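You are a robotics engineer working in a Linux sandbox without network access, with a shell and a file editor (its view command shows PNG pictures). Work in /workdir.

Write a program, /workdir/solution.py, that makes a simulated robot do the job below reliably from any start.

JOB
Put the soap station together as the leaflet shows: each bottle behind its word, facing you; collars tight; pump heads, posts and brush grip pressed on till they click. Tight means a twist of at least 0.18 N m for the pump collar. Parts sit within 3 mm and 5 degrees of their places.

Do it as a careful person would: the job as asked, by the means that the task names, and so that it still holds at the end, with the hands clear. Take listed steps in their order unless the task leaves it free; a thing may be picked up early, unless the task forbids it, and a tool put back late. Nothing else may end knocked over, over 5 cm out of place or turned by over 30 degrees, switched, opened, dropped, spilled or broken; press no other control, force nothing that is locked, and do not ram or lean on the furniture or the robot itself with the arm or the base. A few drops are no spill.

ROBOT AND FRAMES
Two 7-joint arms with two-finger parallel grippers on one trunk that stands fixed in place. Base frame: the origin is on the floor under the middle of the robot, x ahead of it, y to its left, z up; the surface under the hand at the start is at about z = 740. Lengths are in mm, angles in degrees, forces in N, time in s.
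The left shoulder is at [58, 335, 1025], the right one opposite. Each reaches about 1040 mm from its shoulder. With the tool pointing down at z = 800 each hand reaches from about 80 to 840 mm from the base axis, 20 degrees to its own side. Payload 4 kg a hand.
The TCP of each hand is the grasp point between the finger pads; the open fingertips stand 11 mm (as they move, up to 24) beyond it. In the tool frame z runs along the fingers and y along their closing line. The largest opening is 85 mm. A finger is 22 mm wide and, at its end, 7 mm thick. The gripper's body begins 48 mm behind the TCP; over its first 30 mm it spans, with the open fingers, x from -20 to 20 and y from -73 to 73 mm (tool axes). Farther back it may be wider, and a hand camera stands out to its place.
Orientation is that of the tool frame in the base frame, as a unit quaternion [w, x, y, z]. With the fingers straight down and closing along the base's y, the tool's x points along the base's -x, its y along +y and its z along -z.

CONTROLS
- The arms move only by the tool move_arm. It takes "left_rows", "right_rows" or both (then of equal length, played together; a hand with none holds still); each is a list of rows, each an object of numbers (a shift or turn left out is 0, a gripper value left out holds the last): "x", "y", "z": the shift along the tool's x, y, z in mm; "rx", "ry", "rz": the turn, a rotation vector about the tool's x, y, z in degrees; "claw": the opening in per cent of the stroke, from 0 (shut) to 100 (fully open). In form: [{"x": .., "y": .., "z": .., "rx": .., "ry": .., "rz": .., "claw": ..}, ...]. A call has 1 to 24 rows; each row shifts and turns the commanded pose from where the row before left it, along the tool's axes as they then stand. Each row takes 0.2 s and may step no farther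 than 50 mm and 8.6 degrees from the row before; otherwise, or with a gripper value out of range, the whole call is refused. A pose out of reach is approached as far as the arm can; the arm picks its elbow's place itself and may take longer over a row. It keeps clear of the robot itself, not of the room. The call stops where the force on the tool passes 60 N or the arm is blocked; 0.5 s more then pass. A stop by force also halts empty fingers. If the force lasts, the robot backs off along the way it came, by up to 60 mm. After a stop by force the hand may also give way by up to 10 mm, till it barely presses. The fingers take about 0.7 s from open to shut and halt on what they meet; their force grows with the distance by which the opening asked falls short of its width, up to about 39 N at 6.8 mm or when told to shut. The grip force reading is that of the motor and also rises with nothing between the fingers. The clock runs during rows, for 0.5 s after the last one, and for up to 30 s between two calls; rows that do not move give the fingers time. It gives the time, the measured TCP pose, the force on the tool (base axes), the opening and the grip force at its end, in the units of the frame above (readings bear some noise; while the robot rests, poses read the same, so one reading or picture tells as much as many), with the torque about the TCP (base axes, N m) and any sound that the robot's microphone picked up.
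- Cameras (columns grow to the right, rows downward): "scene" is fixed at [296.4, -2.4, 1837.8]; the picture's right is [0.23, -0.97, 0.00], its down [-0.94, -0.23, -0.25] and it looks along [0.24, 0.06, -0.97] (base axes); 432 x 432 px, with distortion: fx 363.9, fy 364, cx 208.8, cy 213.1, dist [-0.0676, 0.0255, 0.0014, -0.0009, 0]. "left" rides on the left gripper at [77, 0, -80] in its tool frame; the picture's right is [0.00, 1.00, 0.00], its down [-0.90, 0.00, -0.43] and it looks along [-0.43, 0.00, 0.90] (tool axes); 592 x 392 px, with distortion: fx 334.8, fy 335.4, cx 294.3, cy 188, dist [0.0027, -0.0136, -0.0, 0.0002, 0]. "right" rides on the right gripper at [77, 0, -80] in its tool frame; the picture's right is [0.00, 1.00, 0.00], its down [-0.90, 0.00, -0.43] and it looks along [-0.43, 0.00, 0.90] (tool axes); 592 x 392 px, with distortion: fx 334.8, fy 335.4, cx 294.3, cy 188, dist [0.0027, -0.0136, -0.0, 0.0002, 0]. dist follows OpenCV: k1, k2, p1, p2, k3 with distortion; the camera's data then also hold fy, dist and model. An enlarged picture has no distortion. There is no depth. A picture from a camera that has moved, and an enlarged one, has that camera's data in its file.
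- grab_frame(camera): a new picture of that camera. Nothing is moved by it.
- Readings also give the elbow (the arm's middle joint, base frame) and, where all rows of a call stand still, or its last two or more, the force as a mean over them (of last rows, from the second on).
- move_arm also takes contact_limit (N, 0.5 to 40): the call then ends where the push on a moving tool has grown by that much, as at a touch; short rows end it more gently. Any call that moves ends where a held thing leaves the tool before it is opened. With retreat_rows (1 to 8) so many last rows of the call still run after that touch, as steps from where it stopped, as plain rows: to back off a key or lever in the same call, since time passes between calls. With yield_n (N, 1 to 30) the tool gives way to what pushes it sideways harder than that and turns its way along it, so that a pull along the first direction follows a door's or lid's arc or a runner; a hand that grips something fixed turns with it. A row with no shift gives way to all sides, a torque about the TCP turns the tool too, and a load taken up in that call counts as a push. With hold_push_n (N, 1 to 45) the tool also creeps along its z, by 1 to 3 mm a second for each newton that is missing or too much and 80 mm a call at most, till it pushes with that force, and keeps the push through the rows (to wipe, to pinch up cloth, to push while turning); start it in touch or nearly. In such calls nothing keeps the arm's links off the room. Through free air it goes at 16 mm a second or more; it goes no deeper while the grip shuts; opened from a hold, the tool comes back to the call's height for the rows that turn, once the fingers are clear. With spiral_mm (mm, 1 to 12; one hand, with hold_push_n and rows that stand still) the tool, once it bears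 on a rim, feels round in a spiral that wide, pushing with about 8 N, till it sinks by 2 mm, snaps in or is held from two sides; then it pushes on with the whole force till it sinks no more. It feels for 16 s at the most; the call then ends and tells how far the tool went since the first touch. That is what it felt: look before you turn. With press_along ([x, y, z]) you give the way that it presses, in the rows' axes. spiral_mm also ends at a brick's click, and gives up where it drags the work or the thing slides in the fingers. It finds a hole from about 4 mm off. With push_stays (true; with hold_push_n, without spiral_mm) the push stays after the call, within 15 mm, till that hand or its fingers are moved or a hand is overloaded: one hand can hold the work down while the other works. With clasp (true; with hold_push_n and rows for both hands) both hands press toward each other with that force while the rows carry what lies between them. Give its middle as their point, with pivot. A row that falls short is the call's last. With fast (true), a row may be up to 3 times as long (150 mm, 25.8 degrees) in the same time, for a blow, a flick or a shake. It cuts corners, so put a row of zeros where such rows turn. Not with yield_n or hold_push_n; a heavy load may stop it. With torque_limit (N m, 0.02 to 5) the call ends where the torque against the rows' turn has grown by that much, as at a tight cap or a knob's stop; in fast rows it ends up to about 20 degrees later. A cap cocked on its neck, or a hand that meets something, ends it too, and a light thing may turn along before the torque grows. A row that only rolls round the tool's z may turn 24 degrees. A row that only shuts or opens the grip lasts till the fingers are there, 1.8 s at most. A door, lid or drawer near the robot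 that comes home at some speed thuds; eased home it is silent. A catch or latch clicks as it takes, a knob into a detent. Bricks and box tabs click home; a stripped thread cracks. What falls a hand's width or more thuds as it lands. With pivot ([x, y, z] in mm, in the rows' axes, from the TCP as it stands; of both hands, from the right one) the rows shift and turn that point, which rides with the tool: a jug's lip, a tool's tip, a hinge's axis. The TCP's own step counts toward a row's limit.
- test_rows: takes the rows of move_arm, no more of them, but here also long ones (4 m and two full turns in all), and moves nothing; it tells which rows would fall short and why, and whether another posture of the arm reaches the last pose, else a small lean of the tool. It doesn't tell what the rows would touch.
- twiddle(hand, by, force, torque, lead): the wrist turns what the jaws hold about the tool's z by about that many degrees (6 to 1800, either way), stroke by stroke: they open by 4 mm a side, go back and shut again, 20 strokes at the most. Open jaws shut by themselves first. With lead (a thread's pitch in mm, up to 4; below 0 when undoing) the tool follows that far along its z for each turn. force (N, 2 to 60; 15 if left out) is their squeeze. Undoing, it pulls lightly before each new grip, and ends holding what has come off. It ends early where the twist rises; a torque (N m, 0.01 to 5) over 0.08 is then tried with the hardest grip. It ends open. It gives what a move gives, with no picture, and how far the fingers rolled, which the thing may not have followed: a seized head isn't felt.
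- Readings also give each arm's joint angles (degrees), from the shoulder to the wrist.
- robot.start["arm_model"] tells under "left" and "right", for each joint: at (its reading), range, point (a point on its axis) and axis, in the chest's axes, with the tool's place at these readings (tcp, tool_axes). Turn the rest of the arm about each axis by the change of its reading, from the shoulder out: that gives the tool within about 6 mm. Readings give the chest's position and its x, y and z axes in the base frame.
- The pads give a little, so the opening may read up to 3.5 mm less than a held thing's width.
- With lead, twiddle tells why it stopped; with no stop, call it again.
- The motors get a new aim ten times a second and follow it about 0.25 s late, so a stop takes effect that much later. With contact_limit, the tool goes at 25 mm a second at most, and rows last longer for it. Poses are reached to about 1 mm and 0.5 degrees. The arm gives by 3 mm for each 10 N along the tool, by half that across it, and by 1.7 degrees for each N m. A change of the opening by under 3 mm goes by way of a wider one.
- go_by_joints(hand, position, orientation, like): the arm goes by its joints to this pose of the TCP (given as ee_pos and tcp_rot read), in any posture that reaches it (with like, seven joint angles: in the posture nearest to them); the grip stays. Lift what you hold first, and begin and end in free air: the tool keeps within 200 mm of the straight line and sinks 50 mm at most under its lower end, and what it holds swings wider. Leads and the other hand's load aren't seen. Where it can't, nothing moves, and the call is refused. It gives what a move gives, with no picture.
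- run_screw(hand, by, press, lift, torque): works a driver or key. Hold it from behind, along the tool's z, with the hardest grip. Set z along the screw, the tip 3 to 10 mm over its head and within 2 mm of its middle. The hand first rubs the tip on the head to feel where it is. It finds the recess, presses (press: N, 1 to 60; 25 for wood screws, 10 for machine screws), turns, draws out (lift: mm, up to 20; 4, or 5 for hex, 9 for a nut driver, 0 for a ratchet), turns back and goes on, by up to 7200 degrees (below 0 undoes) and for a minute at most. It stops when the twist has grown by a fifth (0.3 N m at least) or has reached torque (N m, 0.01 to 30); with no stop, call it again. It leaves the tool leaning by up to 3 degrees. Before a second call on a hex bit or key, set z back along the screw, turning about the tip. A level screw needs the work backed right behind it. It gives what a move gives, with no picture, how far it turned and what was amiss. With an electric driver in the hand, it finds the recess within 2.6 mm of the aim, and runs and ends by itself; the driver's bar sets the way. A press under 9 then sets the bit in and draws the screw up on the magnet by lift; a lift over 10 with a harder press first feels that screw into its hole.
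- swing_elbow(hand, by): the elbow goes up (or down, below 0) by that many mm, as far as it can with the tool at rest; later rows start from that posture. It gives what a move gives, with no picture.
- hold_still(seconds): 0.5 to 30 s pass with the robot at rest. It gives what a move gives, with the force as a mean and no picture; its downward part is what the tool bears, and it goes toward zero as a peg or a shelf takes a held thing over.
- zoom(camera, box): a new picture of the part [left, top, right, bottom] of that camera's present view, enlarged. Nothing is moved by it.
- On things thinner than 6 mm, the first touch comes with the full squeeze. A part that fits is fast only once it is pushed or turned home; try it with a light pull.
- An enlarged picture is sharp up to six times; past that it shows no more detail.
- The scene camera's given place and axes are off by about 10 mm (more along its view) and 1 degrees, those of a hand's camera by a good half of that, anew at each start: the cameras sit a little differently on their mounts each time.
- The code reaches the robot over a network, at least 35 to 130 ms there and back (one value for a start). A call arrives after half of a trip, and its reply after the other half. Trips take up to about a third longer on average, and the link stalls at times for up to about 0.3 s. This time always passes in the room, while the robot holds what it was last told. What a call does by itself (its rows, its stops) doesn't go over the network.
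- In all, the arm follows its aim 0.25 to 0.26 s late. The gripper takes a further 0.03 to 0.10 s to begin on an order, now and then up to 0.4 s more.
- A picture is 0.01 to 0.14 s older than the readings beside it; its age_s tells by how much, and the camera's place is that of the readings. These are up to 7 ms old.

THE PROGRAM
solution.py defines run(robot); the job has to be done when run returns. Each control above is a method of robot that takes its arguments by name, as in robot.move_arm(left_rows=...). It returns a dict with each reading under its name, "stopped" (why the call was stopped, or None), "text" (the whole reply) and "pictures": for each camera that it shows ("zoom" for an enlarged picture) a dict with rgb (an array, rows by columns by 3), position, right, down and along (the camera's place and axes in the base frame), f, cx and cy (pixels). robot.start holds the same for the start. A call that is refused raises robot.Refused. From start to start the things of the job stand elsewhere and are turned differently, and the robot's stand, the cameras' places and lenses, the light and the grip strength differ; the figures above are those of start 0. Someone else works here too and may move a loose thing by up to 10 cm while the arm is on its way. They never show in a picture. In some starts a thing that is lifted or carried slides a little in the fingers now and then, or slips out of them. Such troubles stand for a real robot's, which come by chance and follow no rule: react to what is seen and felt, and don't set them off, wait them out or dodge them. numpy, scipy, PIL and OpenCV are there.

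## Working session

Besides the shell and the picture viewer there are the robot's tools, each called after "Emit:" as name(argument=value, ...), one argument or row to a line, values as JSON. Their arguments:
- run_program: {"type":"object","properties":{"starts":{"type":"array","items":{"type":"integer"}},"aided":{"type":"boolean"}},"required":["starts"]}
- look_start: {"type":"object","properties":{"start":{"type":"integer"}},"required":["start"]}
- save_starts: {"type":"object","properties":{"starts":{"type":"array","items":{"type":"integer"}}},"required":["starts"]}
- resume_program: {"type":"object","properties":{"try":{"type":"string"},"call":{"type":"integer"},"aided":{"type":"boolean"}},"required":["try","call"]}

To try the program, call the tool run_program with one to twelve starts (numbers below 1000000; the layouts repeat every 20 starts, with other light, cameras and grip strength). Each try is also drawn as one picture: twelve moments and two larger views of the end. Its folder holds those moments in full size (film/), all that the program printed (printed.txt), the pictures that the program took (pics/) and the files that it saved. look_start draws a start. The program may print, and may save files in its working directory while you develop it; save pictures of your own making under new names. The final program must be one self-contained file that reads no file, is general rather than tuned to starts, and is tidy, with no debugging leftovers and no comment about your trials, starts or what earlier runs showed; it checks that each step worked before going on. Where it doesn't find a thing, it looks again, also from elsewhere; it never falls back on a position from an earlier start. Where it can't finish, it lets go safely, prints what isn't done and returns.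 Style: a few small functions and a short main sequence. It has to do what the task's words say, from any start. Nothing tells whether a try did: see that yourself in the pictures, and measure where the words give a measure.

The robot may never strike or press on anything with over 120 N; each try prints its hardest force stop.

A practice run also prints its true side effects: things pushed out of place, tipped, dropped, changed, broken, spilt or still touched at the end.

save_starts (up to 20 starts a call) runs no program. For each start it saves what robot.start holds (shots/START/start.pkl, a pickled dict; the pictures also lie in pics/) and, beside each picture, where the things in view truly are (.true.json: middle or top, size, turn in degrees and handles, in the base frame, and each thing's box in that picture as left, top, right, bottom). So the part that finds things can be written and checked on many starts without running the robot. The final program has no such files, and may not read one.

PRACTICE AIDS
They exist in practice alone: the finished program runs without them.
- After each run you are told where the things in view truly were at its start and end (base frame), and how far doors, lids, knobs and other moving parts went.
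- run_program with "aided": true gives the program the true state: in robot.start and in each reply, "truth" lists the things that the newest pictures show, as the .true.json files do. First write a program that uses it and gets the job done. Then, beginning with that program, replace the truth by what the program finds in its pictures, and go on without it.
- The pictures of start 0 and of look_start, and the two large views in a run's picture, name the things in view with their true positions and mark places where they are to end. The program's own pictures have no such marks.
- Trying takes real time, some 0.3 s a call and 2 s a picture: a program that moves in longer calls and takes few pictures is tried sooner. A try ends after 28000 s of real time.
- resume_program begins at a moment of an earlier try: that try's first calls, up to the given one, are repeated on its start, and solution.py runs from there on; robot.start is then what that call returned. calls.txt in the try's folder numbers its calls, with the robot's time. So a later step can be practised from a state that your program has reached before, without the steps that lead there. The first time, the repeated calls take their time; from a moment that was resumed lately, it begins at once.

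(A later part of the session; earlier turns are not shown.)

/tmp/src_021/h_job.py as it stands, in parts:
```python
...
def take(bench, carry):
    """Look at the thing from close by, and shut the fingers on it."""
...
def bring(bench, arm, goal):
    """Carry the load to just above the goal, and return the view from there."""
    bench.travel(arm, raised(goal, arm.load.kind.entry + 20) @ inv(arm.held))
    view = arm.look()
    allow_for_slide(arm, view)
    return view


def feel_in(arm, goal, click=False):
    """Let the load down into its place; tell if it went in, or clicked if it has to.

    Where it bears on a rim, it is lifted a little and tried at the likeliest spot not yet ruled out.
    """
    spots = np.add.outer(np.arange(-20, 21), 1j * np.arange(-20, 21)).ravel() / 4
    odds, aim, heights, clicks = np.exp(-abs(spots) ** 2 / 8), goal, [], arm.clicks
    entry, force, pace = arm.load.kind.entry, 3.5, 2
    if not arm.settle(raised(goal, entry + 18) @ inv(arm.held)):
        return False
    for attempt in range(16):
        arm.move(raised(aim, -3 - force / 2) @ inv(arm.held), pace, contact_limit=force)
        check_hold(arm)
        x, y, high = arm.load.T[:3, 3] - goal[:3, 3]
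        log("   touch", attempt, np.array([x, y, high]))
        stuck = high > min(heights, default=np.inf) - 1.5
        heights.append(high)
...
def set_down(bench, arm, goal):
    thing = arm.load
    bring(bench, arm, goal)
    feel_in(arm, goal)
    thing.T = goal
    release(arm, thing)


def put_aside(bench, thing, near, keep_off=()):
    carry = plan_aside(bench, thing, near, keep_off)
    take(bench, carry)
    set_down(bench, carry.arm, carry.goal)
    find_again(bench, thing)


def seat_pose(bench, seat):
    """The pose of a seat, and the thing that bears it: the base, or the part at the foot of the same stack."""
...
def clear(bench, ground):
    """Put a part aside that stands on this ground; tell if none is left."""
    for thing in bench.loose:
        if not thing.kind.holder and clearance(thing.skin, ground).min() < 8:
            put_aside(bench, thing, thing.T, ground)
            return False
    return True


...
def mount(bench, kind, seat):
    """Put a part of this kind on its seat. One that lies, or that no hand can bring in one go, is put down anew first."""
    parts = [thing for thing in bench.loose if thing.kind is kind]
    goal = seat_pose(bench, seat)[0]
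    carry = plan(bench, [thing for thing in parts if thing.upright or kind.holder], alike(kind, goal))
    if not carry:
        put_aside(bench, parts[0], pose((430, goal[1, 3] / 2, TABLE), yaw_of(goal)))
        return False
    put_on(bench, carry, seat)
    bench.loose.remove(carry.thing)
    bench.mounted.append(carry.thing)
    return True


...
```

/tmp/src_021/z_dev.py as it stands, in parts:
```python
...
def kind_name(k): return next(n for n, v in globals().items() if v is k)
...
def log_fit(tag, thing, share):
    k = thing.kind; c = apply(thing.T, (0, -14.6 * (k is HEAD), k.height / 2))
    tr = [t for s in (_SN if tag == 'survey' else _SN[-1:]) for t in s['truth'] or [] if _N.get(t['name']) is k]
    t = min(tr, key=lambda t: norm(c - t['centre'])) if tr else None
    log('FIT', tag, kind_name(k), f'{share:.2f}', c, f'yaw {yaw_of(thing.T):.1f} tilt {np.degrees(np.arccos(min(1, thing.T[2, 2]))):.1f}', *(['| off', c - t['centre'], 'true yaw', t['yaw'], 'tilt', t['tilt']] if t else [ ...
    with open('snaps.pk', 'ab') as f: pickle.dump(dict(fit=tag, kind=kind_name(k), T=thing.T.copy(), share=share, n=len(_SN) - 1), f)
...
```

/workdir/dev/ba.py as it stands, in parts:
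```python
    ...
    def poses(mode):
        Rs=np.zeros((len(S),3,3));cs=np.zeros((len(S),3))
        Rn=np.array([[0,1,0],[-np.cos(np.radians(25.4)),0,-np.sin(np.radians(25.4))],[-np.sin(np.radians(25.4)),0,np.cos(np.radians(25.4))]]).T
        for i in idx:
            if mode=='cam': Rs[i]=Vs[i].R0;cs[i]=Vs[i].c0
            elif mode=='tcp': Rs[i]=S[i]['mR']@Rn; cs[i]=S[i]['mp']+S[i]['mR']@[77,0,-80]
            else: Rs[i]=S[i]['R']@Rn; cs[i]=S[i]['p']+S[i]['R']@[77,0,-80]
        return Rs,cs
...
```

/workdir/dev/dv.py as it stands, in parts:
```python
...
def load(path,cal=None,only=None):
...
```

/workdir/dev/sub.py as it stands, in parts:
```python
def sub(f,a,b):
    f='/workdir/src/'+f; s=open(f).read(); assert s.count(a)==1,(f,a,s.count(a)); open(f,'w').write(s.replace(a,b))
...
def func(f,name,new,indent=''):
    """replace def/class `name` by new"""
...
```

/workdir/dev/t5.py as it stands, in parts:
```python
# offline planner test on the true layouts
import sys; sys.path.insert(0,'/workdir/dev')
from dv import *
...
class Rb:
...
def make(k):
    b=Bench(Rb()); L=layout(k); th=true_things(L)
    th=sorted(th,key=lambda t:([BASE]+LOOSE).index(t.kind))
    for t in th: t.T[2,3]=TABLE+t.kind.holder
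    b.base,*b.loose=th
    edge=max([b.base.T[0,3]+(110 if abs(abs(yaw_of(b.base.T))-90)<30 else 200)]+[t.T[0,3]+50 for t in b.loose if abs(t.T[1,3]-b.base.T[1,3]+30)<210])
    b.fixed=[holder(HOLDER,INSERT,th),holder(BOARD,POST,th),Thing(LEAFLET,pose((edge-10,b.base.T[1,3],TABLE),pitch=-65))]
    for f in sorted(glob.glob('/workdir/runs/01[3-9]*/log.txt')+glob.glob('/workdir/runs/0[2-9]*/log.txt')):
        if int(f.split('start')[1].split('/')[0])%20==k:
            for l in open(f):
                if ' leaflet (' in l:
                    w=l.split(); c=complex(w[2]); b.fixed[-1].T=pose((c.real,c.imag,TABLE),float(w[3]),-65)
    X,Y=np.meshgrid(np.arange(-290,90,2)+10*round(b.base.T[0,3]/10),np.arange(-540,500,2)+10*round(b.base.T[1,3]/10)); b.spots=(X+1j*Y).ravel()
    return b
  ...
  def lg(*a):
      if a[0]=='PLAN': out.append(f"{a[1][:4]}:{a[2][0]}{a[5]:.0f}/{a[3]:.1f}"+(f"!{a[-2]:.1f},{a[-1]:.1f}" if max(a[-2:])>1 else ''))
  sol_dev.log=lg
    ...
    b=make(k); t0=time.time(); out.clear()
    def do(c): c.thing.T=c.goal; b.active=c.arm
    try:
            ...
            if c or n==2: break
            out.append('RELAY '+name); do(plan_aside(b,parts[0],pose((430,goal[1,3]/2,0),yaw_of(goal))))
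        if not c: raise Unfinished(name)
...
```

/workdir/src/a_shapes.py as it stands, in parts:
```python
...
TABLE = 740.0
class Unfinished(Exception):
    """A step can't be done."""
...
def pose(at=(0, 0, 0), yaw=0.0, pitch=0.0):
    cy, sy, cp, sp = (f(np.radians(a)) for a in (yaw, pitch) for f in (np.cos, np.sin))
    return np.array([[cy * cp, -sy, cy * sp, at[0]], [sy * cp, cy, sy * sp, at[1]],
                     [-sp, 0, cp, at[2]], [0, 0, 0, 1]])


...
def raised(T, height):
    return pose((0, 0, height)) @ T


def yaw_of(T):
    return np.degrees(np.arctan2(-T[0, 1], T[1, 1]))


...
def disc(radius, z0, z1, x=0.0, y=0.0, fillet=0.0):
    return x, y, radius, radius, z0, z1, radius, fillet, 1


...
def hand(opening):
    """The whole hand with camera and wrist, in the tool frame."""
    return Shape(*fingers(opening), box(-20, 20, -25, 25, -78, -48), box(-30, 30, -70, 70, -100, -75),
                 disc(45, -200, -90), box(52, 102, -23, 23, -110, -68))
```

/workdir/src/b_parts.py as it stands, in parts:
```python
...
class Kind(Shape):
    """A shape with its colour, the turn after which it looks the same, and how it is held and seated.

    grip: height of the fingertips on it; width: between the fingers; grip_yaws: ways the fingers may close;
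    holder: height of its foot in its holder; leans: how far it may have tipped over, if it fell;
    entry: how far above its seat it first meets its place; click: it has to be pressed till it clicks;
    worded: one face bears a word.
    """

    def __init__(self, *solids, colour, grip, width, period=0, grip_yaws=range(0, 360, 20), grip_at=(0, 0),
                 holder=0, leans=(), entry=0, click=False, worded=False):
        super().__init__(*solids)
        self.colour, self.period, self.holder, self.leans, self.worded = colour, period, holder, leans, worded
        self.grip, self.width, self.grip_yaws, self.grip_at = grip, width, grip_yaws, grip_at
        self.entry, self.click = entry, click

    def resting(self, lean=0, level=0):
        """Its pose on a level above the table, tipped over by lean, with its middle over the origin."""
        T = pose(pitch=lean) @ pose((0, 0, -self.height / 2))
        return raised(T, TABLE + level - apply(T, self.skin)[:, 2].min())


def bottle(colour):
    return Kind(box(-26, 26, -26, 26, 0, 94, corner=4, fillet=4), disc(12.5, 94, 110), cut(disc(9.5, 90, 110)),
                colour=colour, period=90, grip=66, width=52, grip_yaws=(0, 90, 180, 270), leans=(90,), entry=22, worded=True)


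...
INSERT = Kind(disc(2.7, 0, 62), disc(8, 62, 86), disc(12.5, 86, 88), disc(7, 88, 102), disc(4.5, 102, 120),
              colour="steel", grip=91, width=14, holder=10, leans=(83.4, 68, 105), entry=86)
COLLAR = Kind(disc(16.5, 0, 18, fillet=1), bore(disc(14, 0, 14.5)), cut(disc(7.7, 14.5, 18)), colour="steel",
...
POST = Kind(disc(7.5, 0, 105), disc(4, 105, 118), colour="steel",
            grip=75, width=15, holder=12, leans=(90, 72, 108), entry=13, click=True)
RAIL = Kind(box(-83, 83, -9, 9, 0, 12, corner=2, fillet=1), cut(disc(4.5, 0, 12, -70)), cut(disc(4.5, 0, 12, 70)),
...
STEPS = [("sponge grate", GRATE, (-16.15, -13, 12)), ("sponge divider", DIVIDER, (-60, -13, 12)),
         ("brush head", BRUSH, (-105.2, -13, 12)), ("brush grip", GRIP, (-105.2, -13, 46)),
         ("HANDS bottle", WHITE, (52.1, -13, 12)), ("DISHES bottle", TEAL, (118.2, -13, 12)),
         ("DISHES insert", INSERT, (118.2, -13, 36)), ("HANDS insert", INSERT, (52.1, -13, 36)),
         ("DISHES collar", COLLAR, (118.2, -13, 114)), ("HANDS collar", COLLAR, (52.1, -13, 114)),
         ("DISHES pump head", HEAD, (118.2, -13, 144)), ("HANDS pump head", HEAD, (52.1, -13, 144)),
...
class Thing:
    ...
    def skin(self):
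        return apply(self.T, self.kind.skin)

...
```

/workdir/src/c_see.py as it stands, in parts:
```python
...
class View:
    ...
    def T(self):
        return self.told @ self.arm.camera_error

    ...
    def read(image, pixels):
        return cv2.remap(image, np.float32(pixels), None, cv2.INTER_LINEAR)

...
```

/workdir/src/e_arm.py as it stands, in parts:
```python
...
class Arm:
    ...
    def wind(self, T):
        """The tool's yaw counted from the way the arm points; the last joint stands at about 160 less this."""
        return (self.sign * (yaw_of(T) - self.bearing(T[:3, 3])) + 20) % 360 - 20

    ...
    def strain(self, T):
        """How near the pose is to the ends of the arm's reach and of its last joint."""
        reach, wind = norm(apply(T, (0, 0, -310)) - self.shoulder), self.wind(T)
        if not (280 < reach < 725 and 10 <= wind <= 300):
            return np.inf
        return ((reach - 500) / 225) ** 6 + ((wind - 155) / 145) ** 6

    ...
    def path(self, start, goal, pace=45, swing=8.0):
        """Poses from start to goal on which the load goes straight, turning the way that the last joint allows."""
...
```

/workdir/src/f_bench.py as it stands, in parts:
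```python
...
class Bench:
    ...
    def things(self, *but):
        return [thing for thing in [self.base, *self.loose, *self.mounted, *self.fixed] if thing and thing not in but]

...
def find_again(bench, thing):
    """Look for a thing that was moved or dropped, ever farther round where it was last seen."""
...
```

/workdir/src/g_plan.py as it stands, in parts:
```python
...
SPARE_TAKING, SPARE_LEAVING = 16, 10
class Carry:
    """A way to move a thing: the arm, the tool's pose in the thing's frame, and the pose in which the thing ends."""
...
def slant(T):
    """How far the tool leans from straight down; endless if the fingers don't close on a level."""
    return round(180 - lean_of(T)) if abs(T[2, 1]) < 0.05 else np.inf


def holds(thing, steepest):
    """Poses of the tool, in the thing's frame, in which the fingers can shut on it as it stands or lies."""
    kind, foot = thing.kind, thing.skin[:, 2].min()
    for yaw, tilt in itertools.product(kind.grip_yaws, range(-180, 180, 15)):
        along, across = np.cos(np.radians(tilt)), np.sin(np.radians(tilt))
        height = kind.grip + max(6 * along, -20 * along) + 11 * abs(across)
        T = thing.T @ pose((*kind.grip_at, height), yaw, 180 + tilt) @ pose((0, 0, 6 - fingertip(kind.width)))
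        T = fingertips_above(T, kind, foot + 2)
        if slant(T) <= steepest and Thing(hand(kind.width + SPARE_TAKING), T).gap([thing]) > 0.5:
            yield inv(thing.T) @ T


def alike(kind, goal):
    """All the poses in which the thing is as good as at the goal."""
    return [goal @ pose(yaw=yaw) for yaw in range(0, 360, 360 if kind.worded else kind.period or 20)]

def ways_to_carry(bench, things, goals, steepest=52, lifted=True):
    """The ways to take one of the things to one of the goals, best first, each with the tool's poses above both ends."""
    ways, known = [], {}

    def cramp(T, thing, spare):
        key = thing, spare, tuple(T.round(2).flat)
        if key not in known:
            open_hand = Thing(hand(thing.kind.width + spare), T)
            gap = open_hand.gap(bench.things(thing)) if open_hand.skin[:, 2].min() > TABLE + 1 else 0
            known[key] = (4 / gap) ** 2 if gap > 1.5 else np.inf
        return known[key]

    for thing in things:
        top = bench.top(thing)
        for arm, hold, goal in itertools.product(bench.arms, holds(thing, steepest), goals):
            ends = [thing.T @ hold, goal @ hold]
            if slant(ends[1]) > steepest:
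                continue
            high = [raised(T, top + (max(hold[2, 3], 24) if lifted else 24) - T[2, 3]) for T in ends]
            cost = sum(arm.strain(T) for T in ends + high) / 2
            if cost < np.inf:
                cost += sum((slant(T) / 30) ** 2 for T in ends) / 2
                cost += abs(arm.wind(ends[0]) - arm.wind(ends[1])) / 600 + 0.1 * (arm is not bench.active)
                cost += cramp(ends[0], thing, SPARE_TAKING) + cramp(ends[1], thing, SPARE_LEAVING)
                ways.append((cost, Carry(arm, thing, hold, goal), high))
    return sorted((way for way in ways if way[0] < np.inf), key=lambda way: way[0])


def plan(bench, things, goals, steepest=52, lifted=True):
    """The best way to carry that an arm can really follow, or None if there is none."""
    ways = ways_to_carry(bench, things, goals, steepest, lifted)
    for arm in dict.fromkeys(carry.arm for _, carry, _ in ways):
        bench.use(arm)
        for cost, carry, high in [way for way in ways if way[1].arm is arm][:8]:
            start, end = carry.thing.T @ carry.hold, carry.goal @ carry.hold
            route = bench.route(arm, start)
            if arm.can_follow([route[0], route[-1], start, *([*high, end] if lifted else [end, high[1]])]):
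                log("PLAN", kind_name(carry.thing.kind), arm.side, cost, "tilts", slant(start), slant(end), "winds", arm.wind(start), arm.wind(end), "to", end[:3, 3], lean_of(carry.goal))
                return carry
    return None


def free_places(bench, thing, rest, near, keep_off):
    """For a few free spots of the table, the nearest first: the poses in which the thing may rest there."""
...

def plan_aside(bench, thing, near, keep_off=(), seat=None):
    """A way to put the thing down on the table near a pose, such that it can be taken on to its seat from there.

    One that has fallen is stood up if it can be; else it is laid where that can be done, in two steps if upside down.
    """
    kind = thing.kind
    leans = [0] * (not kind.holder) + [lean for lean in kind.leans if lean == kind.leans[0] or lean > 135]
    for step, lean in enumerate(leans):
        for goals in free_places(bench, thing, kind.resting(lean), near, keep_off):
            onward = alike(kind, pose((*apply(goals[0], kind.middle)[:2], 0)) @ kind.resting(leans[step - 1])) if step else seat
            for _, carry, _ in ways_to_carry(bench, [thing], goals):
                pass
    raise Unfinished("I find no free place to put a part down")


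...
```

```bash
cd /workdir && cat > /tmp/p.py <<'EOF'
import sys; sys.path.insert(0,'/workdir/dev')
from sub import *
func('g_plan.py','ways_to_carry','''
def ways_to_carry(bench, thing, goals, steepest=62, lifted=True):
    """The ways to take the thing to one of the goals, each with its cost and the tool's poses above both ends."""
    top, known = bench.top(thing), {}

    def cramp(T, spare):
        key = spare, *T.round(2).flat
        if key not in known:
            open_hand = Thing(hand(thing.kind.width + spare), T)
            gap = open_hand.gap(bench.things(thing)) if open_hand.skin[:, 2].min() > TABLE + 1 else 0
            known[key] = (4 / gap) ** 2 if gap > 1.5 else np.inf
        return known[key]

    for hold, arm in itertools.product(holds(thing, steepest), bench.arms):
        start = thing.T @ hold
        if arm.strain(start) == np.inf or cramp(start, SPARE_TAKING) == np.inf:
            continue
        for goal in goals:
            end = goal @ hold
            high = [raised(T, top + (max(hold[2, 3], 24) if lifted else 24) - T[2, 3]) for T in (start, end)]
            cost = sum(arm.strain(T) for T in (start, end, *high)) / 2 if slant(end) <= steepest else np.inf
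            if cost < np.inf and cramp(end, SPARE_LEAVING) < np.inf:
                cost += (slant(start) ** 2 + slant(end) ** 2) / 1800 + cramp(start, SPARE_TAKING) + cramp(end, SPARE_LEAVING)
                cost += abs(arm.wind(start) - arm.wind(end)) / 600 + 0.1 * (arm is not bench.active)
                yield cost, Carry(arm, thing, hold, goal), high
''')
sub('g_plan.py','''def plan(bench, things, goals, steepest=52, lifted=True):
    """The best way to carry that an arm can really follow, or None if there is none."""
    ways = ways_to_carry(bench, things, goals, steepest, lifted)
''','''def plan(bench, things, goals, steepest=62, lifted=True):
    """The best way to carry one of the things that an arm can really follow, or None if there is none."""
    ways = sorted((way for thing in things for way in ways_to_carry(bench, thing, goals, steepest, lifted)), key=lambda way: way[0])
''')
func('g_plan.py','plan_aside','''
def plan_aside(bench, thing, near, keep_off=(), onward=()):
    """A way to put the thing down on a free spot from which it can be carried to one of the onward poses.

    It is stood up if it can be; else it is laid on its side, or at least moved, such that this can be done next.
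    """
    kind = thing.kind
    for lean in [0] * (not kind.holder) + [*kind.leans[:1], *(lean for lean in kind.leans if lean > 135)]:
        useful = []
        for goals in free_places(bench, thing, kind.resting(lean), near, keep_off):
            goals = [goal for goal in goals if not onward or any(ways_to_carry(bench, Thing(kind, goal), onward))]
            useful += goals
            carry = plan(bench, [thing], goals)
            if carry:
                return carry
        onward = useful
    raise Unfinished("I find no way to put a part down anew")
''')
sub('h_job.py','''def put_aside(bench, thing, near, keep_off=()):
    carry = plan_aside(bench, thing, near, keep_off)
    take(bench, carry)
    set_down(bench, carry.arm, carry.goal)
    find_again(bench, thing)
''','''def put_aside(bench, carry):
    take(bench, carry)
    set_down(bench, carry.arm, carry.goal)
    find_again(bench, carry.thing)
''')
sub('h_job.py','put_aside(bench, thing, thing.T, ground)','put_aside(bench, plan_aside(bench, thing, thing.T, keep_off=ground))')
sub('h_job.py','put_aside(bench, parts[0], pose((430, goal[1, 3] / 2, TABLE), yaw_of(goal)))','put_aside(bench, plan_aside(bench, parts[0], pose((430, goal[1, 3] / 2, TABLE)), onward=alike(kind, goal)))')
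sub('a_shapes.py','disc(45, -200, -90)','disc(45, -330, -90)')
sub('z_dev.py','np.arccos(min(1, thing.T[2, 2]))','np.arccos(np.clip(thing.T[2, 2], -1, 1))')
EOF
python /tmp/p.py && ./build.sh && cat dev/dv.py && sed -i 's/pitch=-65/pitch=25/; s/,float(w\[3\]),-65)/,float(w[3]),25)/' dev/t5.py && cat dev/layouts.py
```

```text
1411 solution.py
import sys,pickle,time,glob
sys.path.insert(0,'/workdir/dev')
src=''.join(open(f).read() for f in sorted(glob.glob('/workdir/src/[a-y]_*.py')))
src+='''
def log(*a): print(*[f'{x:.2f}' if isinstance(x, float) else x for x in a])
def kind_name(k): return next(n for n, v in globals().items() if v is k and n.isupper())
def log_reply(*a): pass
def log_picture(*a): pass
def log_fit(tag,thing,share): log('FIT',tag,kind_name(thing.kind),float(share),step_of(thing.T))
'''
open('/tmp/sol_dev.py','w').write(src); sys.path.insert(0,'/tmp')
import sol_dev
from sol_dev import *
from show import sheet
np.set_printoptions(precision=2,suppress=True,linewidth=180)
class FA:
    def __init__(s,side='left'): s.camera_error=np.eye(4); s.opening=85; s.T=np.eye(4); s.side=side; s.mounts=[np.eye(4)]
def records(path):
    out=[]
    with open(path,'rb') as f:
        while True:
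            try: r=pickle.load(f)
            except EOFError: break
            out+=r if isinstance(r,list) else [r]
    return out
def load(path,cal=None,only=None):
    S=[s for s in records(path) if 'pic' in s]; arms={k:FA(k) for k in('left','right')}
    for k in arms:
        if cal=='run':
            c=[s['cal'] for s in S if s['side']==k]
            if c and abs(c[-1]-np.eye(4)).max()>0: arms[k].camera_error=c[-1]
            else:
                l=[l for l in open(path.replace('snaps.pk','log.txt')) if 'calibrate '+k in l]
                if l: arms[k].camera_error=nudge(np.array(l[-1].split('[')[2].split(']')[0].split(),float))
        elif cal: arms[k].camera_error=nudge(np.array(cal[k]))
    V=[]
    for i,s in enumerate(S):
        if only is not None and i not in only: V.append(None); continue
        a=arms[s['side']]; a.T=s['T']; a.opening=s['w']; v=View(s['pic'],a); v.rgb=s['pic']['rgb']; v.tag=s['tag']; v.side=s['side']; v.truth=s.get('truth'); v.tool=s['T']; v.t=s.get('t'); V.append(v)
    return V,arms
NAMES={'soap station base':BASE,'sponge grate':GRATE,'sponge divider':DIVIDER,'brush head':BRUSH,'brush grip':GRIP,'white soap bottle':WHITE,'teal soap bottle':TEAL,'pump insert':INSERT,'pump collar':COLLAR,'pump head':HEAD,'rail post':POST,'cloth rail':RAIL}
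KN={v:k for k,v in NAMES.items()}
def true_things(truth):
    out=[]
    for t in truth:
        if t['name'] in NAMES:
            k=NAMES[t['name']]; T=pose((*t['centre'][:2],t['centre'][2]-t['size'][2]/2),t['yaw'])
            if k is HEAD: T=T@pose((0,14.6,0))
            th=Thing(k,T); th.name=t['name']
            if not any(o.kind is k and norm(o.T[:3,3]-T[:3,3])<6 for o in out): out.append(th)
    return out
def undist(v): return (np.exp(v.image)-20).clip(0,255).astype(np.uint8)
def overlay(v,things,scale=1,others=(),crop=None,mask=False):
    im=undist(v)
    if mask: im=(im*(.6+.4*v.free[...,None])+(1-v.free[...,None])*np.array([0,0,60])).clip(0,255).astype(np.uint8)
    im=cv2.resize(im,None,fx=scale,fy=scale,interpolation=cv2.INTER_CUBIC)
    for t in things:
        P,_=visible_edges(t,v,[o for o in list(things)+list(others) if o is not t])
        for p in (v.project(apply(t.T,P))+.5)*scale-.5: cv2.circle(im,(int(p[0]*16),int(p[1]*16)),12,(255,0,0),-1,cv2.LINE_AA,4)
    if crop:
        t=things[0]; c=(v.project(apply(t.T,[0,0,getattr(t.kind,'height',0)*.7]))*scale).astype(int).clip(0,np.array(im.shape[1::-1])-1); im=cv2.copyMakeBorder(im,crop,crop,crop,crop,0); im=im[c[1]+crop//2:c[1]+crop//2*3,c[0]+crop//2:c[0]+crop//2*3]
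    return im
import json,glob,numpy as np
def layout(k):
    out=[]
    for f in sorted(glob.glob(f'/workdir/shots/{k}/pics/*.true.json')):
        d=json.load(open(f)); d=d if isinstance(d,list) else d.get('things',d)
        for t in d:
            if not any(o['name']==t['name'] and np.hypot(*(np.array(o['centre'])-t['centre'])[:2])<5 for o in out): out.append(t)
    return out
if __name__=='__main__':
    for k in range(20):
        print(k,' '.join(f"{t['name'].split()[-1][:4] if 'bottle' not in t['name'] and 'head' not in t['name'] else t['name'][:5]}({t['centre'][0]:.0f},{t['centre'][1]:.0f},{t['yaw']:.0f})" for t in sorted(layout(k),key=lambda t:t['name'])))
```

```bash
cd /workdir && python - <<'EOF'
s=open('dev/t5.py').read()
s=s.replace('''out.append(f"{a[1][:4]}:{a[2][0]}{a[5]:.0f}/{a[3]:.1f}"+(f"!{a[-2]:.1f},{a[-1]:.1f}" if max(a[-2:])>1 else ''))''','''out.append(f"{a[1][:4]}:{a[2][0]}{a[5]:.0f},{a[6]:.0f}/{a[3]:.1f}")''')
s=s.replace("do(plan_aside(b,parts[0],pose((430,goal[1,3]/2,0),yaw_of(goal))))","do(plan_aside(b,parts[0],pose((430,goal[1,3]/2,0)),onward=alike(kind,goal)))")
s=s.replace("def do(c): c.thing.T=c.goal; b.active=c.arm","def do(c): c.thing.T=c.goal; b.active=c.arm; c.arm.aim=raised(c.goal@c.hold,100)")
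open('dev/t5.py','w').write(s)
EOF
(python dev/t5.py 0 1 2 3 4 5 6 7 8 9 > /tmp/a.txt 2>&1 &  python dev/t5.py 10 11 12 13 14 15 16 17 18 19 > /tmp/b.txt 2>&1; wait); cat /tmp/a.txt /tmp/b.txt
```

```text
0 26s GRAT:r15,15/1.3 DIVI:r30,30/1.5 WHIT:l15,15/0.5 TEAL:r15,15/0.7 INSE:l15,15/1.4 RAIL:l30,30/1.5
1 28s DIVI:r30,30/1.7 WHIT:l0,0/0.4 TEAL:l0,0/0.5
2 29s DIVI:l30,30/1.6 WHIT:l0,0/0.3 TEAL:r0,0/0.2 INSE:l15,15/1.3
3 35s pivot[0. 0.] BASE:l0,0/0.9 | GRAT:r0,0/1.6 DIVI:r30,30/1.5 WHIT:l0,0/0.1 TEAL:l0,0/0.1
4 31s pivot[  0. -40.] BASE:r0,0/0.2 BASE:r0,0/0.8 | DIVI:r30,30/1.5 WHIT:l15,15/0.5 TEAL:r0,0/0.3 INSE:l15,15/1.4
5 24s DIVI:r30,30/1.5 WHIT:l15,15/0.6 TEAL:r15,15/1.4 INSE:l15,15/1.6 INSE:l15,15/1.3
6 24s GRAT:r15,15/1.4 DIVI:r30,30/1.5 WHIT:l0,0/0.5 TEAL:l15,15/0.5 HEAD:l30,30/2.2 POST:r30,30/1.5
7 24s GRAT:r0,0/1.3 DIVI:r30,30/1.6 WHIT:l15,15/0.7 TEAL:l15,15/0.9 INSE:l15,15/1.3 POST:r30,30/1.3
8 28s GRAT:r15,15/1.7 DIVI:r30,30/1.7 WHIT:l0,0/0.2 TEAL:l0,0/0.2
9 37s pivot[  0. -60.] TEAL:l0,0/0.1 BASE:l0,0/0.0 BASE:l0,0/0.2 BASE:l0,0/0.1 | DIVI:r30,30/1.8 WHIT:l0,0/0.8 TEAL:l15,15/0.6
10 33s DIVI:r30,30/1.5 WHIT:l0,0/0.2 TEAL:l0,0/0.5
11 31s DIVI:r30,30/1.5 WHIT:l0,0/0.2 TEAL:l0,0/0.2
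12 27s DIVI:r30,30/2.0 WHIT:r0,0/0.2 TEAL:l15,15/1.0
13 34s pivot[-40.   0.] BASE:r0,0/0.1 BASE:l0,0/0.7 | DIVI:r30,30/1.7 WHIT:l0,0/0.6 TEAL:r0,0/0.2 INSE:l15,15/1.3
14 35s GRAT:r0,0/1.3 DIVI:r30,30/1.5 WHIT:l0,0/0.7 RELAY DISHES bottle TEAL:l15,15/0.6 TEAL:l0,0/0.8
15 29s DIVI:r30,30/1.6 WHIT:l0,0/0.6 TEAL:r15,15/0.8
16 32s pivot[-60.  20.] TEAL:l0,0/0.1 BASE:r15,15/0.3 BASE:r0,0/0.8 BASE:r0,0/0.2 | DIVI:r30,30/1.5 WHIT:l15,15/0.4 TEAL:l15,15/1.6 INSE:l15,15/1.3
17 21s GRAT:r15,15/1.4 DIVI:r30,30/1.5 BRUS:l30,30/1.8 WHIT:l15,15/0.6 TEAL:l15,15/1.2 INSE:l15,15/1.4 INSE:l15,15/1.3 COLL:l0,0/1.4 POST:l30,30/1.4
18 32s DIVI:r30,30/1.5 WHIT:l0,0/0.6 TEAL:l0,0/0.1
19 23s pivot[-60. -20.] BASE:l15,15/0.5 BASE:l0,0/1.8 BASE:l15,15/0.4 | GRAT:r15,15/1.5 DIVI:r30,30/1.6 GRIP:r15,15/1.5 WHIT:l15,15/0.7 TEAL:l30,30/2.0 INSE:l15,15/1.9 INSE:l15,15/1.6 COLL:r0,0/1.8 POST:r45,45/2.5 RAIL:l30,30/1.8
```

```bash
cd /workdir && cat > dev/t13.py <<'EOF'
# offline planner test with fallen parts: t13.py seed n
import sys; sys.path.insert(0,'/workdir/dev')
from t5 import *
out=[]
def lg(*a):
    if a[0]=='PLAN': out.append(f"{a[2][0]}{a[5]:.0f},{a[6]:.0f}>{a[-1]:.0f}/{a[3]:.1f}")
sol_dev.log=lg
rng=np.random.default_rng(int(sys.argv[1]))
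for n in range(int(sys.argv[2])):
    k=rng.choice([0,1,2,5,6,7,8,10,11,12,14,15,17,18]); b=make(k); out.clear()
    while True:
        i=rng.integers(15)
        if STEPS[i][1].leans and (len(sys.argv)<4 or kind_name(STEPS[i][1]) in sys.argv[3:]): break
    for name,kind,seat in STEPS[:i]:
        t=next(t for t in b.loose if t.kind is kind); t.T=seat_pose(b,seat)[0]; b.loose.remove(t); b.mounted.append(t)
    name,kind,seat=STEPS[i]; t=next(t for t in b.loose if t.kind is kind)
    lean=rng.choice([l for l in kind.leans if l==kind.leans[0] or l>135]); a=t.T[:2,3]; g=seat_pose(b,seat)[0][:2,3]
    while True:
        p=a+(g-a)*rng.random()+rng.normal(0,50,2); t.T=pose((*p,0),rng.uniform(0,360))@kind.resting(lean)
        if t.gap(b.things(t))>1 and p[0]<b.fixed[-1].T[0,3]: break
    desc=f'{k} {name} lean {lean:.0f} at {p.round()} yaw {yaw_of(t.T):.0f} gap {t.gap(b.things(t)):.0f}'; t0=time.time()
    try:
        for m in range(5):
            goal=seat_pose(b,seat)[0]; c=plan(b,[t]*bool(t.upright or kind.holder),alike(kind,goal))
            if c: break
            c=plan_aside(b,t,pose((430,goal[1,3]/2,0)),onward=alike(kind,goal)); t.T=c.goal
        else: out.append('LOOP')
    except Unfinished as e: out.append('FAIL')
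    print(desc,f'{time.time()-t0:.0f}s',*out,flush=True)
EOF
(timeout 500 python dev/t13.py 1 20 > /tmp/a.txt 2>&1 &  timeout 500 python dev/t13.py 2 20 > /tmp/b.txt 2>&1; wait); cat /tmp/a.txt /tmp/b.txt
```

```text
8 HANDS insert lean 83 at [510. 399.] yaw 106 gap 13 11s FAIL
11 left post lean 90 at [ 532. -132.] yaw -9 gap 9 11s FAIL
0 HANDS collar lean 180 at [490. 260.] yaw 103 gap 30 34s l45,45>90/2.4 l45,45>0/2.3 r0,0>0/0.4
12 HANDS insert lean 83 at [661. 131.] yaw -81 gap 28 4s l7,7>83/0.9 r38,45>0/2.7
14 HANDS insert lean 83 at [609. 320.] yaw -142 gap 14 13s FAIL
8 DISHES insert lean 83 at [561. 333.] yaw 12 gap 11 13s FAIL
11 left post lean 90 at [ 536. -168.] yaw 96 gap 3 4s r0,0>90/1.2 l45,45>0/2.6
1 HANDS bottle lean 90 at [388. 165.] yaw 100 gap 16 3s l30,60>0/7.2 r0,0>0/0.4
18 right post lean 90 at [ 496. -137.] yaw 175 gap 21 23s FAIL
14 DISHES bottle lean 90 at [309. 335.] yaw -27 gap 26 4s l30,60>0/2.8 l0,0>0/0.1
2 HANDS collar lean 90 at [ 349. -129.] yaw 137 gap 30 12s l45,45>0/2.8 l0,0>0/0.4
2 DISHES insert lean 83 at [533. 241.] yaw 154 gap 30 0s l23,60>0/3.4
12 brush grip lean 180 at [ 658. -135.] yaw -20 gap 28 128s r0,0>180/0.7 l45,45>90/2.6 l45,45>0/2.9 l0,0>0/0.7
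11 left post lean 90 at [621. -71.] yaw 98 gap 24 0s l30,60>0/3.7
12 HANDS bottle lean 90 at [421. 105.] yaw 141 gap 12 3s r45,45>0/2.5 l0,0>0/0.6
11 HANDS insert lean 83 at [600.  96.] yaw -105 gap 11 10s FAIL
11 left post lean 90 at [591.  -7.] yaw 95 gap 10 11s FAIL
5 DISHES collar lean 90 at [692. 292.] yaw 152 gap 30 32s l0,0>90/0.3 l45,45>0/2.6 r0,0>0/0.3
17 brush head lean 90 at [ 560. -246.] yaw -91 gap 10 9s r30,60>0/3.9 l0,0>0/0.5
14 HANDS collar lean 90 at [258.  23.] yaw -102 gap 30 10s l45,45>0/2.7 l0,0>0/0.4
15 brush grip lean 90 at [ 481. -176.] yaw -123 gap 3 103s FAIL
6 HANDS bottle lean 90 at [385. 398.] yaw -107 gap 30 4s r45,45>0/2.5 r0,0>0/0.3
10 DISHES collar lean 90 at [627.  56.] yaw 71 gap 15 140s FAIL
18 brush head lean 90 at [355.  15.] yaw -60 gap 18 47s r15,15>90/2.3 r45,45>0/3.1 l0,0>0/0.7
2 DISHES bottle lean 90 at [411.  93.] yaw 67 gap 6 21s FAIL
1 DISHES insert lean 83 at [513. 426.] yaw 31 gap 16 0s l23,60>0/3.7
1 brush grip lean 90 at [ 535. -368.] yaw -134 gap 6 9s r45,45>0/3.0 l0,0>0/0.8
11 DISHES bottle lean 90 at [387.  56.] yaw -92 gap 11 4s l45,45>0/2.9 l0,0>0/0.1
12 HANDS collar lean 90 at [ 466. -210.] yaw 69 gap 15 37s l0,0>90/1.1 l45,45>0/2.5 r0,0>0/0.3
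5 HANDS insert lean 83 at [ 484. -108.] yaw -96 gap 30 1s r23,60>0/3.8
15 brush grip lean 90 at [ 470. -204.] yaw 129 gap 28 8s r30,60>0/4.0 r0,0>0/1.0
0 brush head lean 90 at [485.  43.] yaw -22 gap 30 43s l0,0>90/0.1 r45,45>0/2.6 l0,0>0/0.5
12 HANDS collar lean 180 at [ 430. -174.] yaw 104 gap 15 45s r30,60>90/4.2 r30,60>0/3.3 r0,0>0/0.2
2 brush grip lean 90 at [ 337. -431.] yaw -124 gap 30 9s r60,30>0/2.8 r0,0>0/0.7
8 brush grip lean 90 at [384. -75.] yaw 126 gap 30 9s r45,45>0/2.6 l0,0>0/0.7
0 HANDS insert lean 83 at [526. 129.] yaw 112 gap 7 0s l38,45>0/2.9
15 DISHES bottle lean 90 at [402. 235.] yaw 60 gap 26 4s l30,60>0/2.7 l0,0>0/0.5
```

```bash
cd /workdir && grep -n "\.grip\b" src/*.py; cat > /tmp/p.py <<'EOF'
import sys; sys.path.insert(0,'/workdir/dev')
from sub import *
sub('h_job.py','arm.load.kind.entry + 20','arm.load.kind.entry + 24')
sub('h_job.py','raised(goal, entry + 18)','raised(goal, entry + 22)')
sub('b_parts.py','''    grip: height of the fingertips on it; width''','''    grips: heights of the fingertips on it, the first for when it stands; width''')
sub('b_parts.py','colour, grip, width, period=0','colour, grips, width, period=0')
sub('b_parts.py','self.grip, self.width, self.grip_yaws, self.grip_at = grip, width','self.grips, self.width, self.grip_yaws, self.grip_at = grips, width')
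import re
s=open('/workdir/src/b_parts.py').read()
s=s.replace('grip=66,','grips=(66, 35, 5),').replace('grip=91,','grips=(91, 63),').replace('grip=75,','grips=(75, 45, 10),')
s=re.sub(r'\bgrip=([\d.]+),',r'grips=(\1,),',s)
open('/workdir/src/b_parts.py','w').write(s)
sub('g_plan.py','''    for yaw, tilt in itertools.product(kind.grip_yaws, range(-180, 180, 15)):
''','''    for grip, yaw, tilt in itertools.product(kind.grips[:1 if thing.upright else 3], kind.grip_yaws, range(-180, 180, 15)):
''')
sub('g_plan.py','height = kind.grip + max','height = grip + max')
EOF
python /tmp/p.py && ./build.sh && python dev/lint.py; (timeout 500 python dev/t13.py 1 20 INSERT POST WHITE TEAL > /tmp/a.txt 2>&1 &  timeout 500 python dev/t13.py 2 20 INSERT POST > /tmp/b.txt 2>&1; wait); cat /tmp/a.txt /tmp/b.txt | grep -c . ; cat /tmp/a.txt /tmp/b.txt | grep -E "FAIL|LOOP"
```

```text
src/b_parts.py:18:        self.grip, self.width, self.grip_yaws, self.grip_at = grip, width, grip_yaws, grip_at
src/g_plan.py:35:        height = kind.grip + max(6 * along, -20 * along) + 11 * abs(across)
src/h_job.py:26:    arm.grip(0)
src/h_job.py:37:    arm.grip(thing.kind.width + SPARE_LEAVING)
1411 solution.py
40
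8 HANDS insert lean 83 at [510. 399.] yaw 106 gap 13 25s FAIL
8 DISHES insert lean 83 at [561. 333.] yaw 12 gap 11 24s FAIL
7 left post lean 90 at [708.  24.] yaw -105 gap 2 22s FAIL
8 right post lean 90 at [635.  92.] yaw -97 gap 5 35s FAIL
6 DISHES insert lean 83 at [749. 353.] yaw 87 gap 26 18s FAIL
11 left post lean 90 at [580. 131.] yaw -95 gap 2 33s FAIL
7 DISHES insert lean 83 at [718.  96.] yaw -95 gap 5 17s FAIL
```

```bash
cd /workdir; tail -3 solution.py
```

```text
_run = run
def run(robot):
    t0 = time.process_time(); _run(_Spy(robot)); log('cpu', time.process_time() - t0)
```

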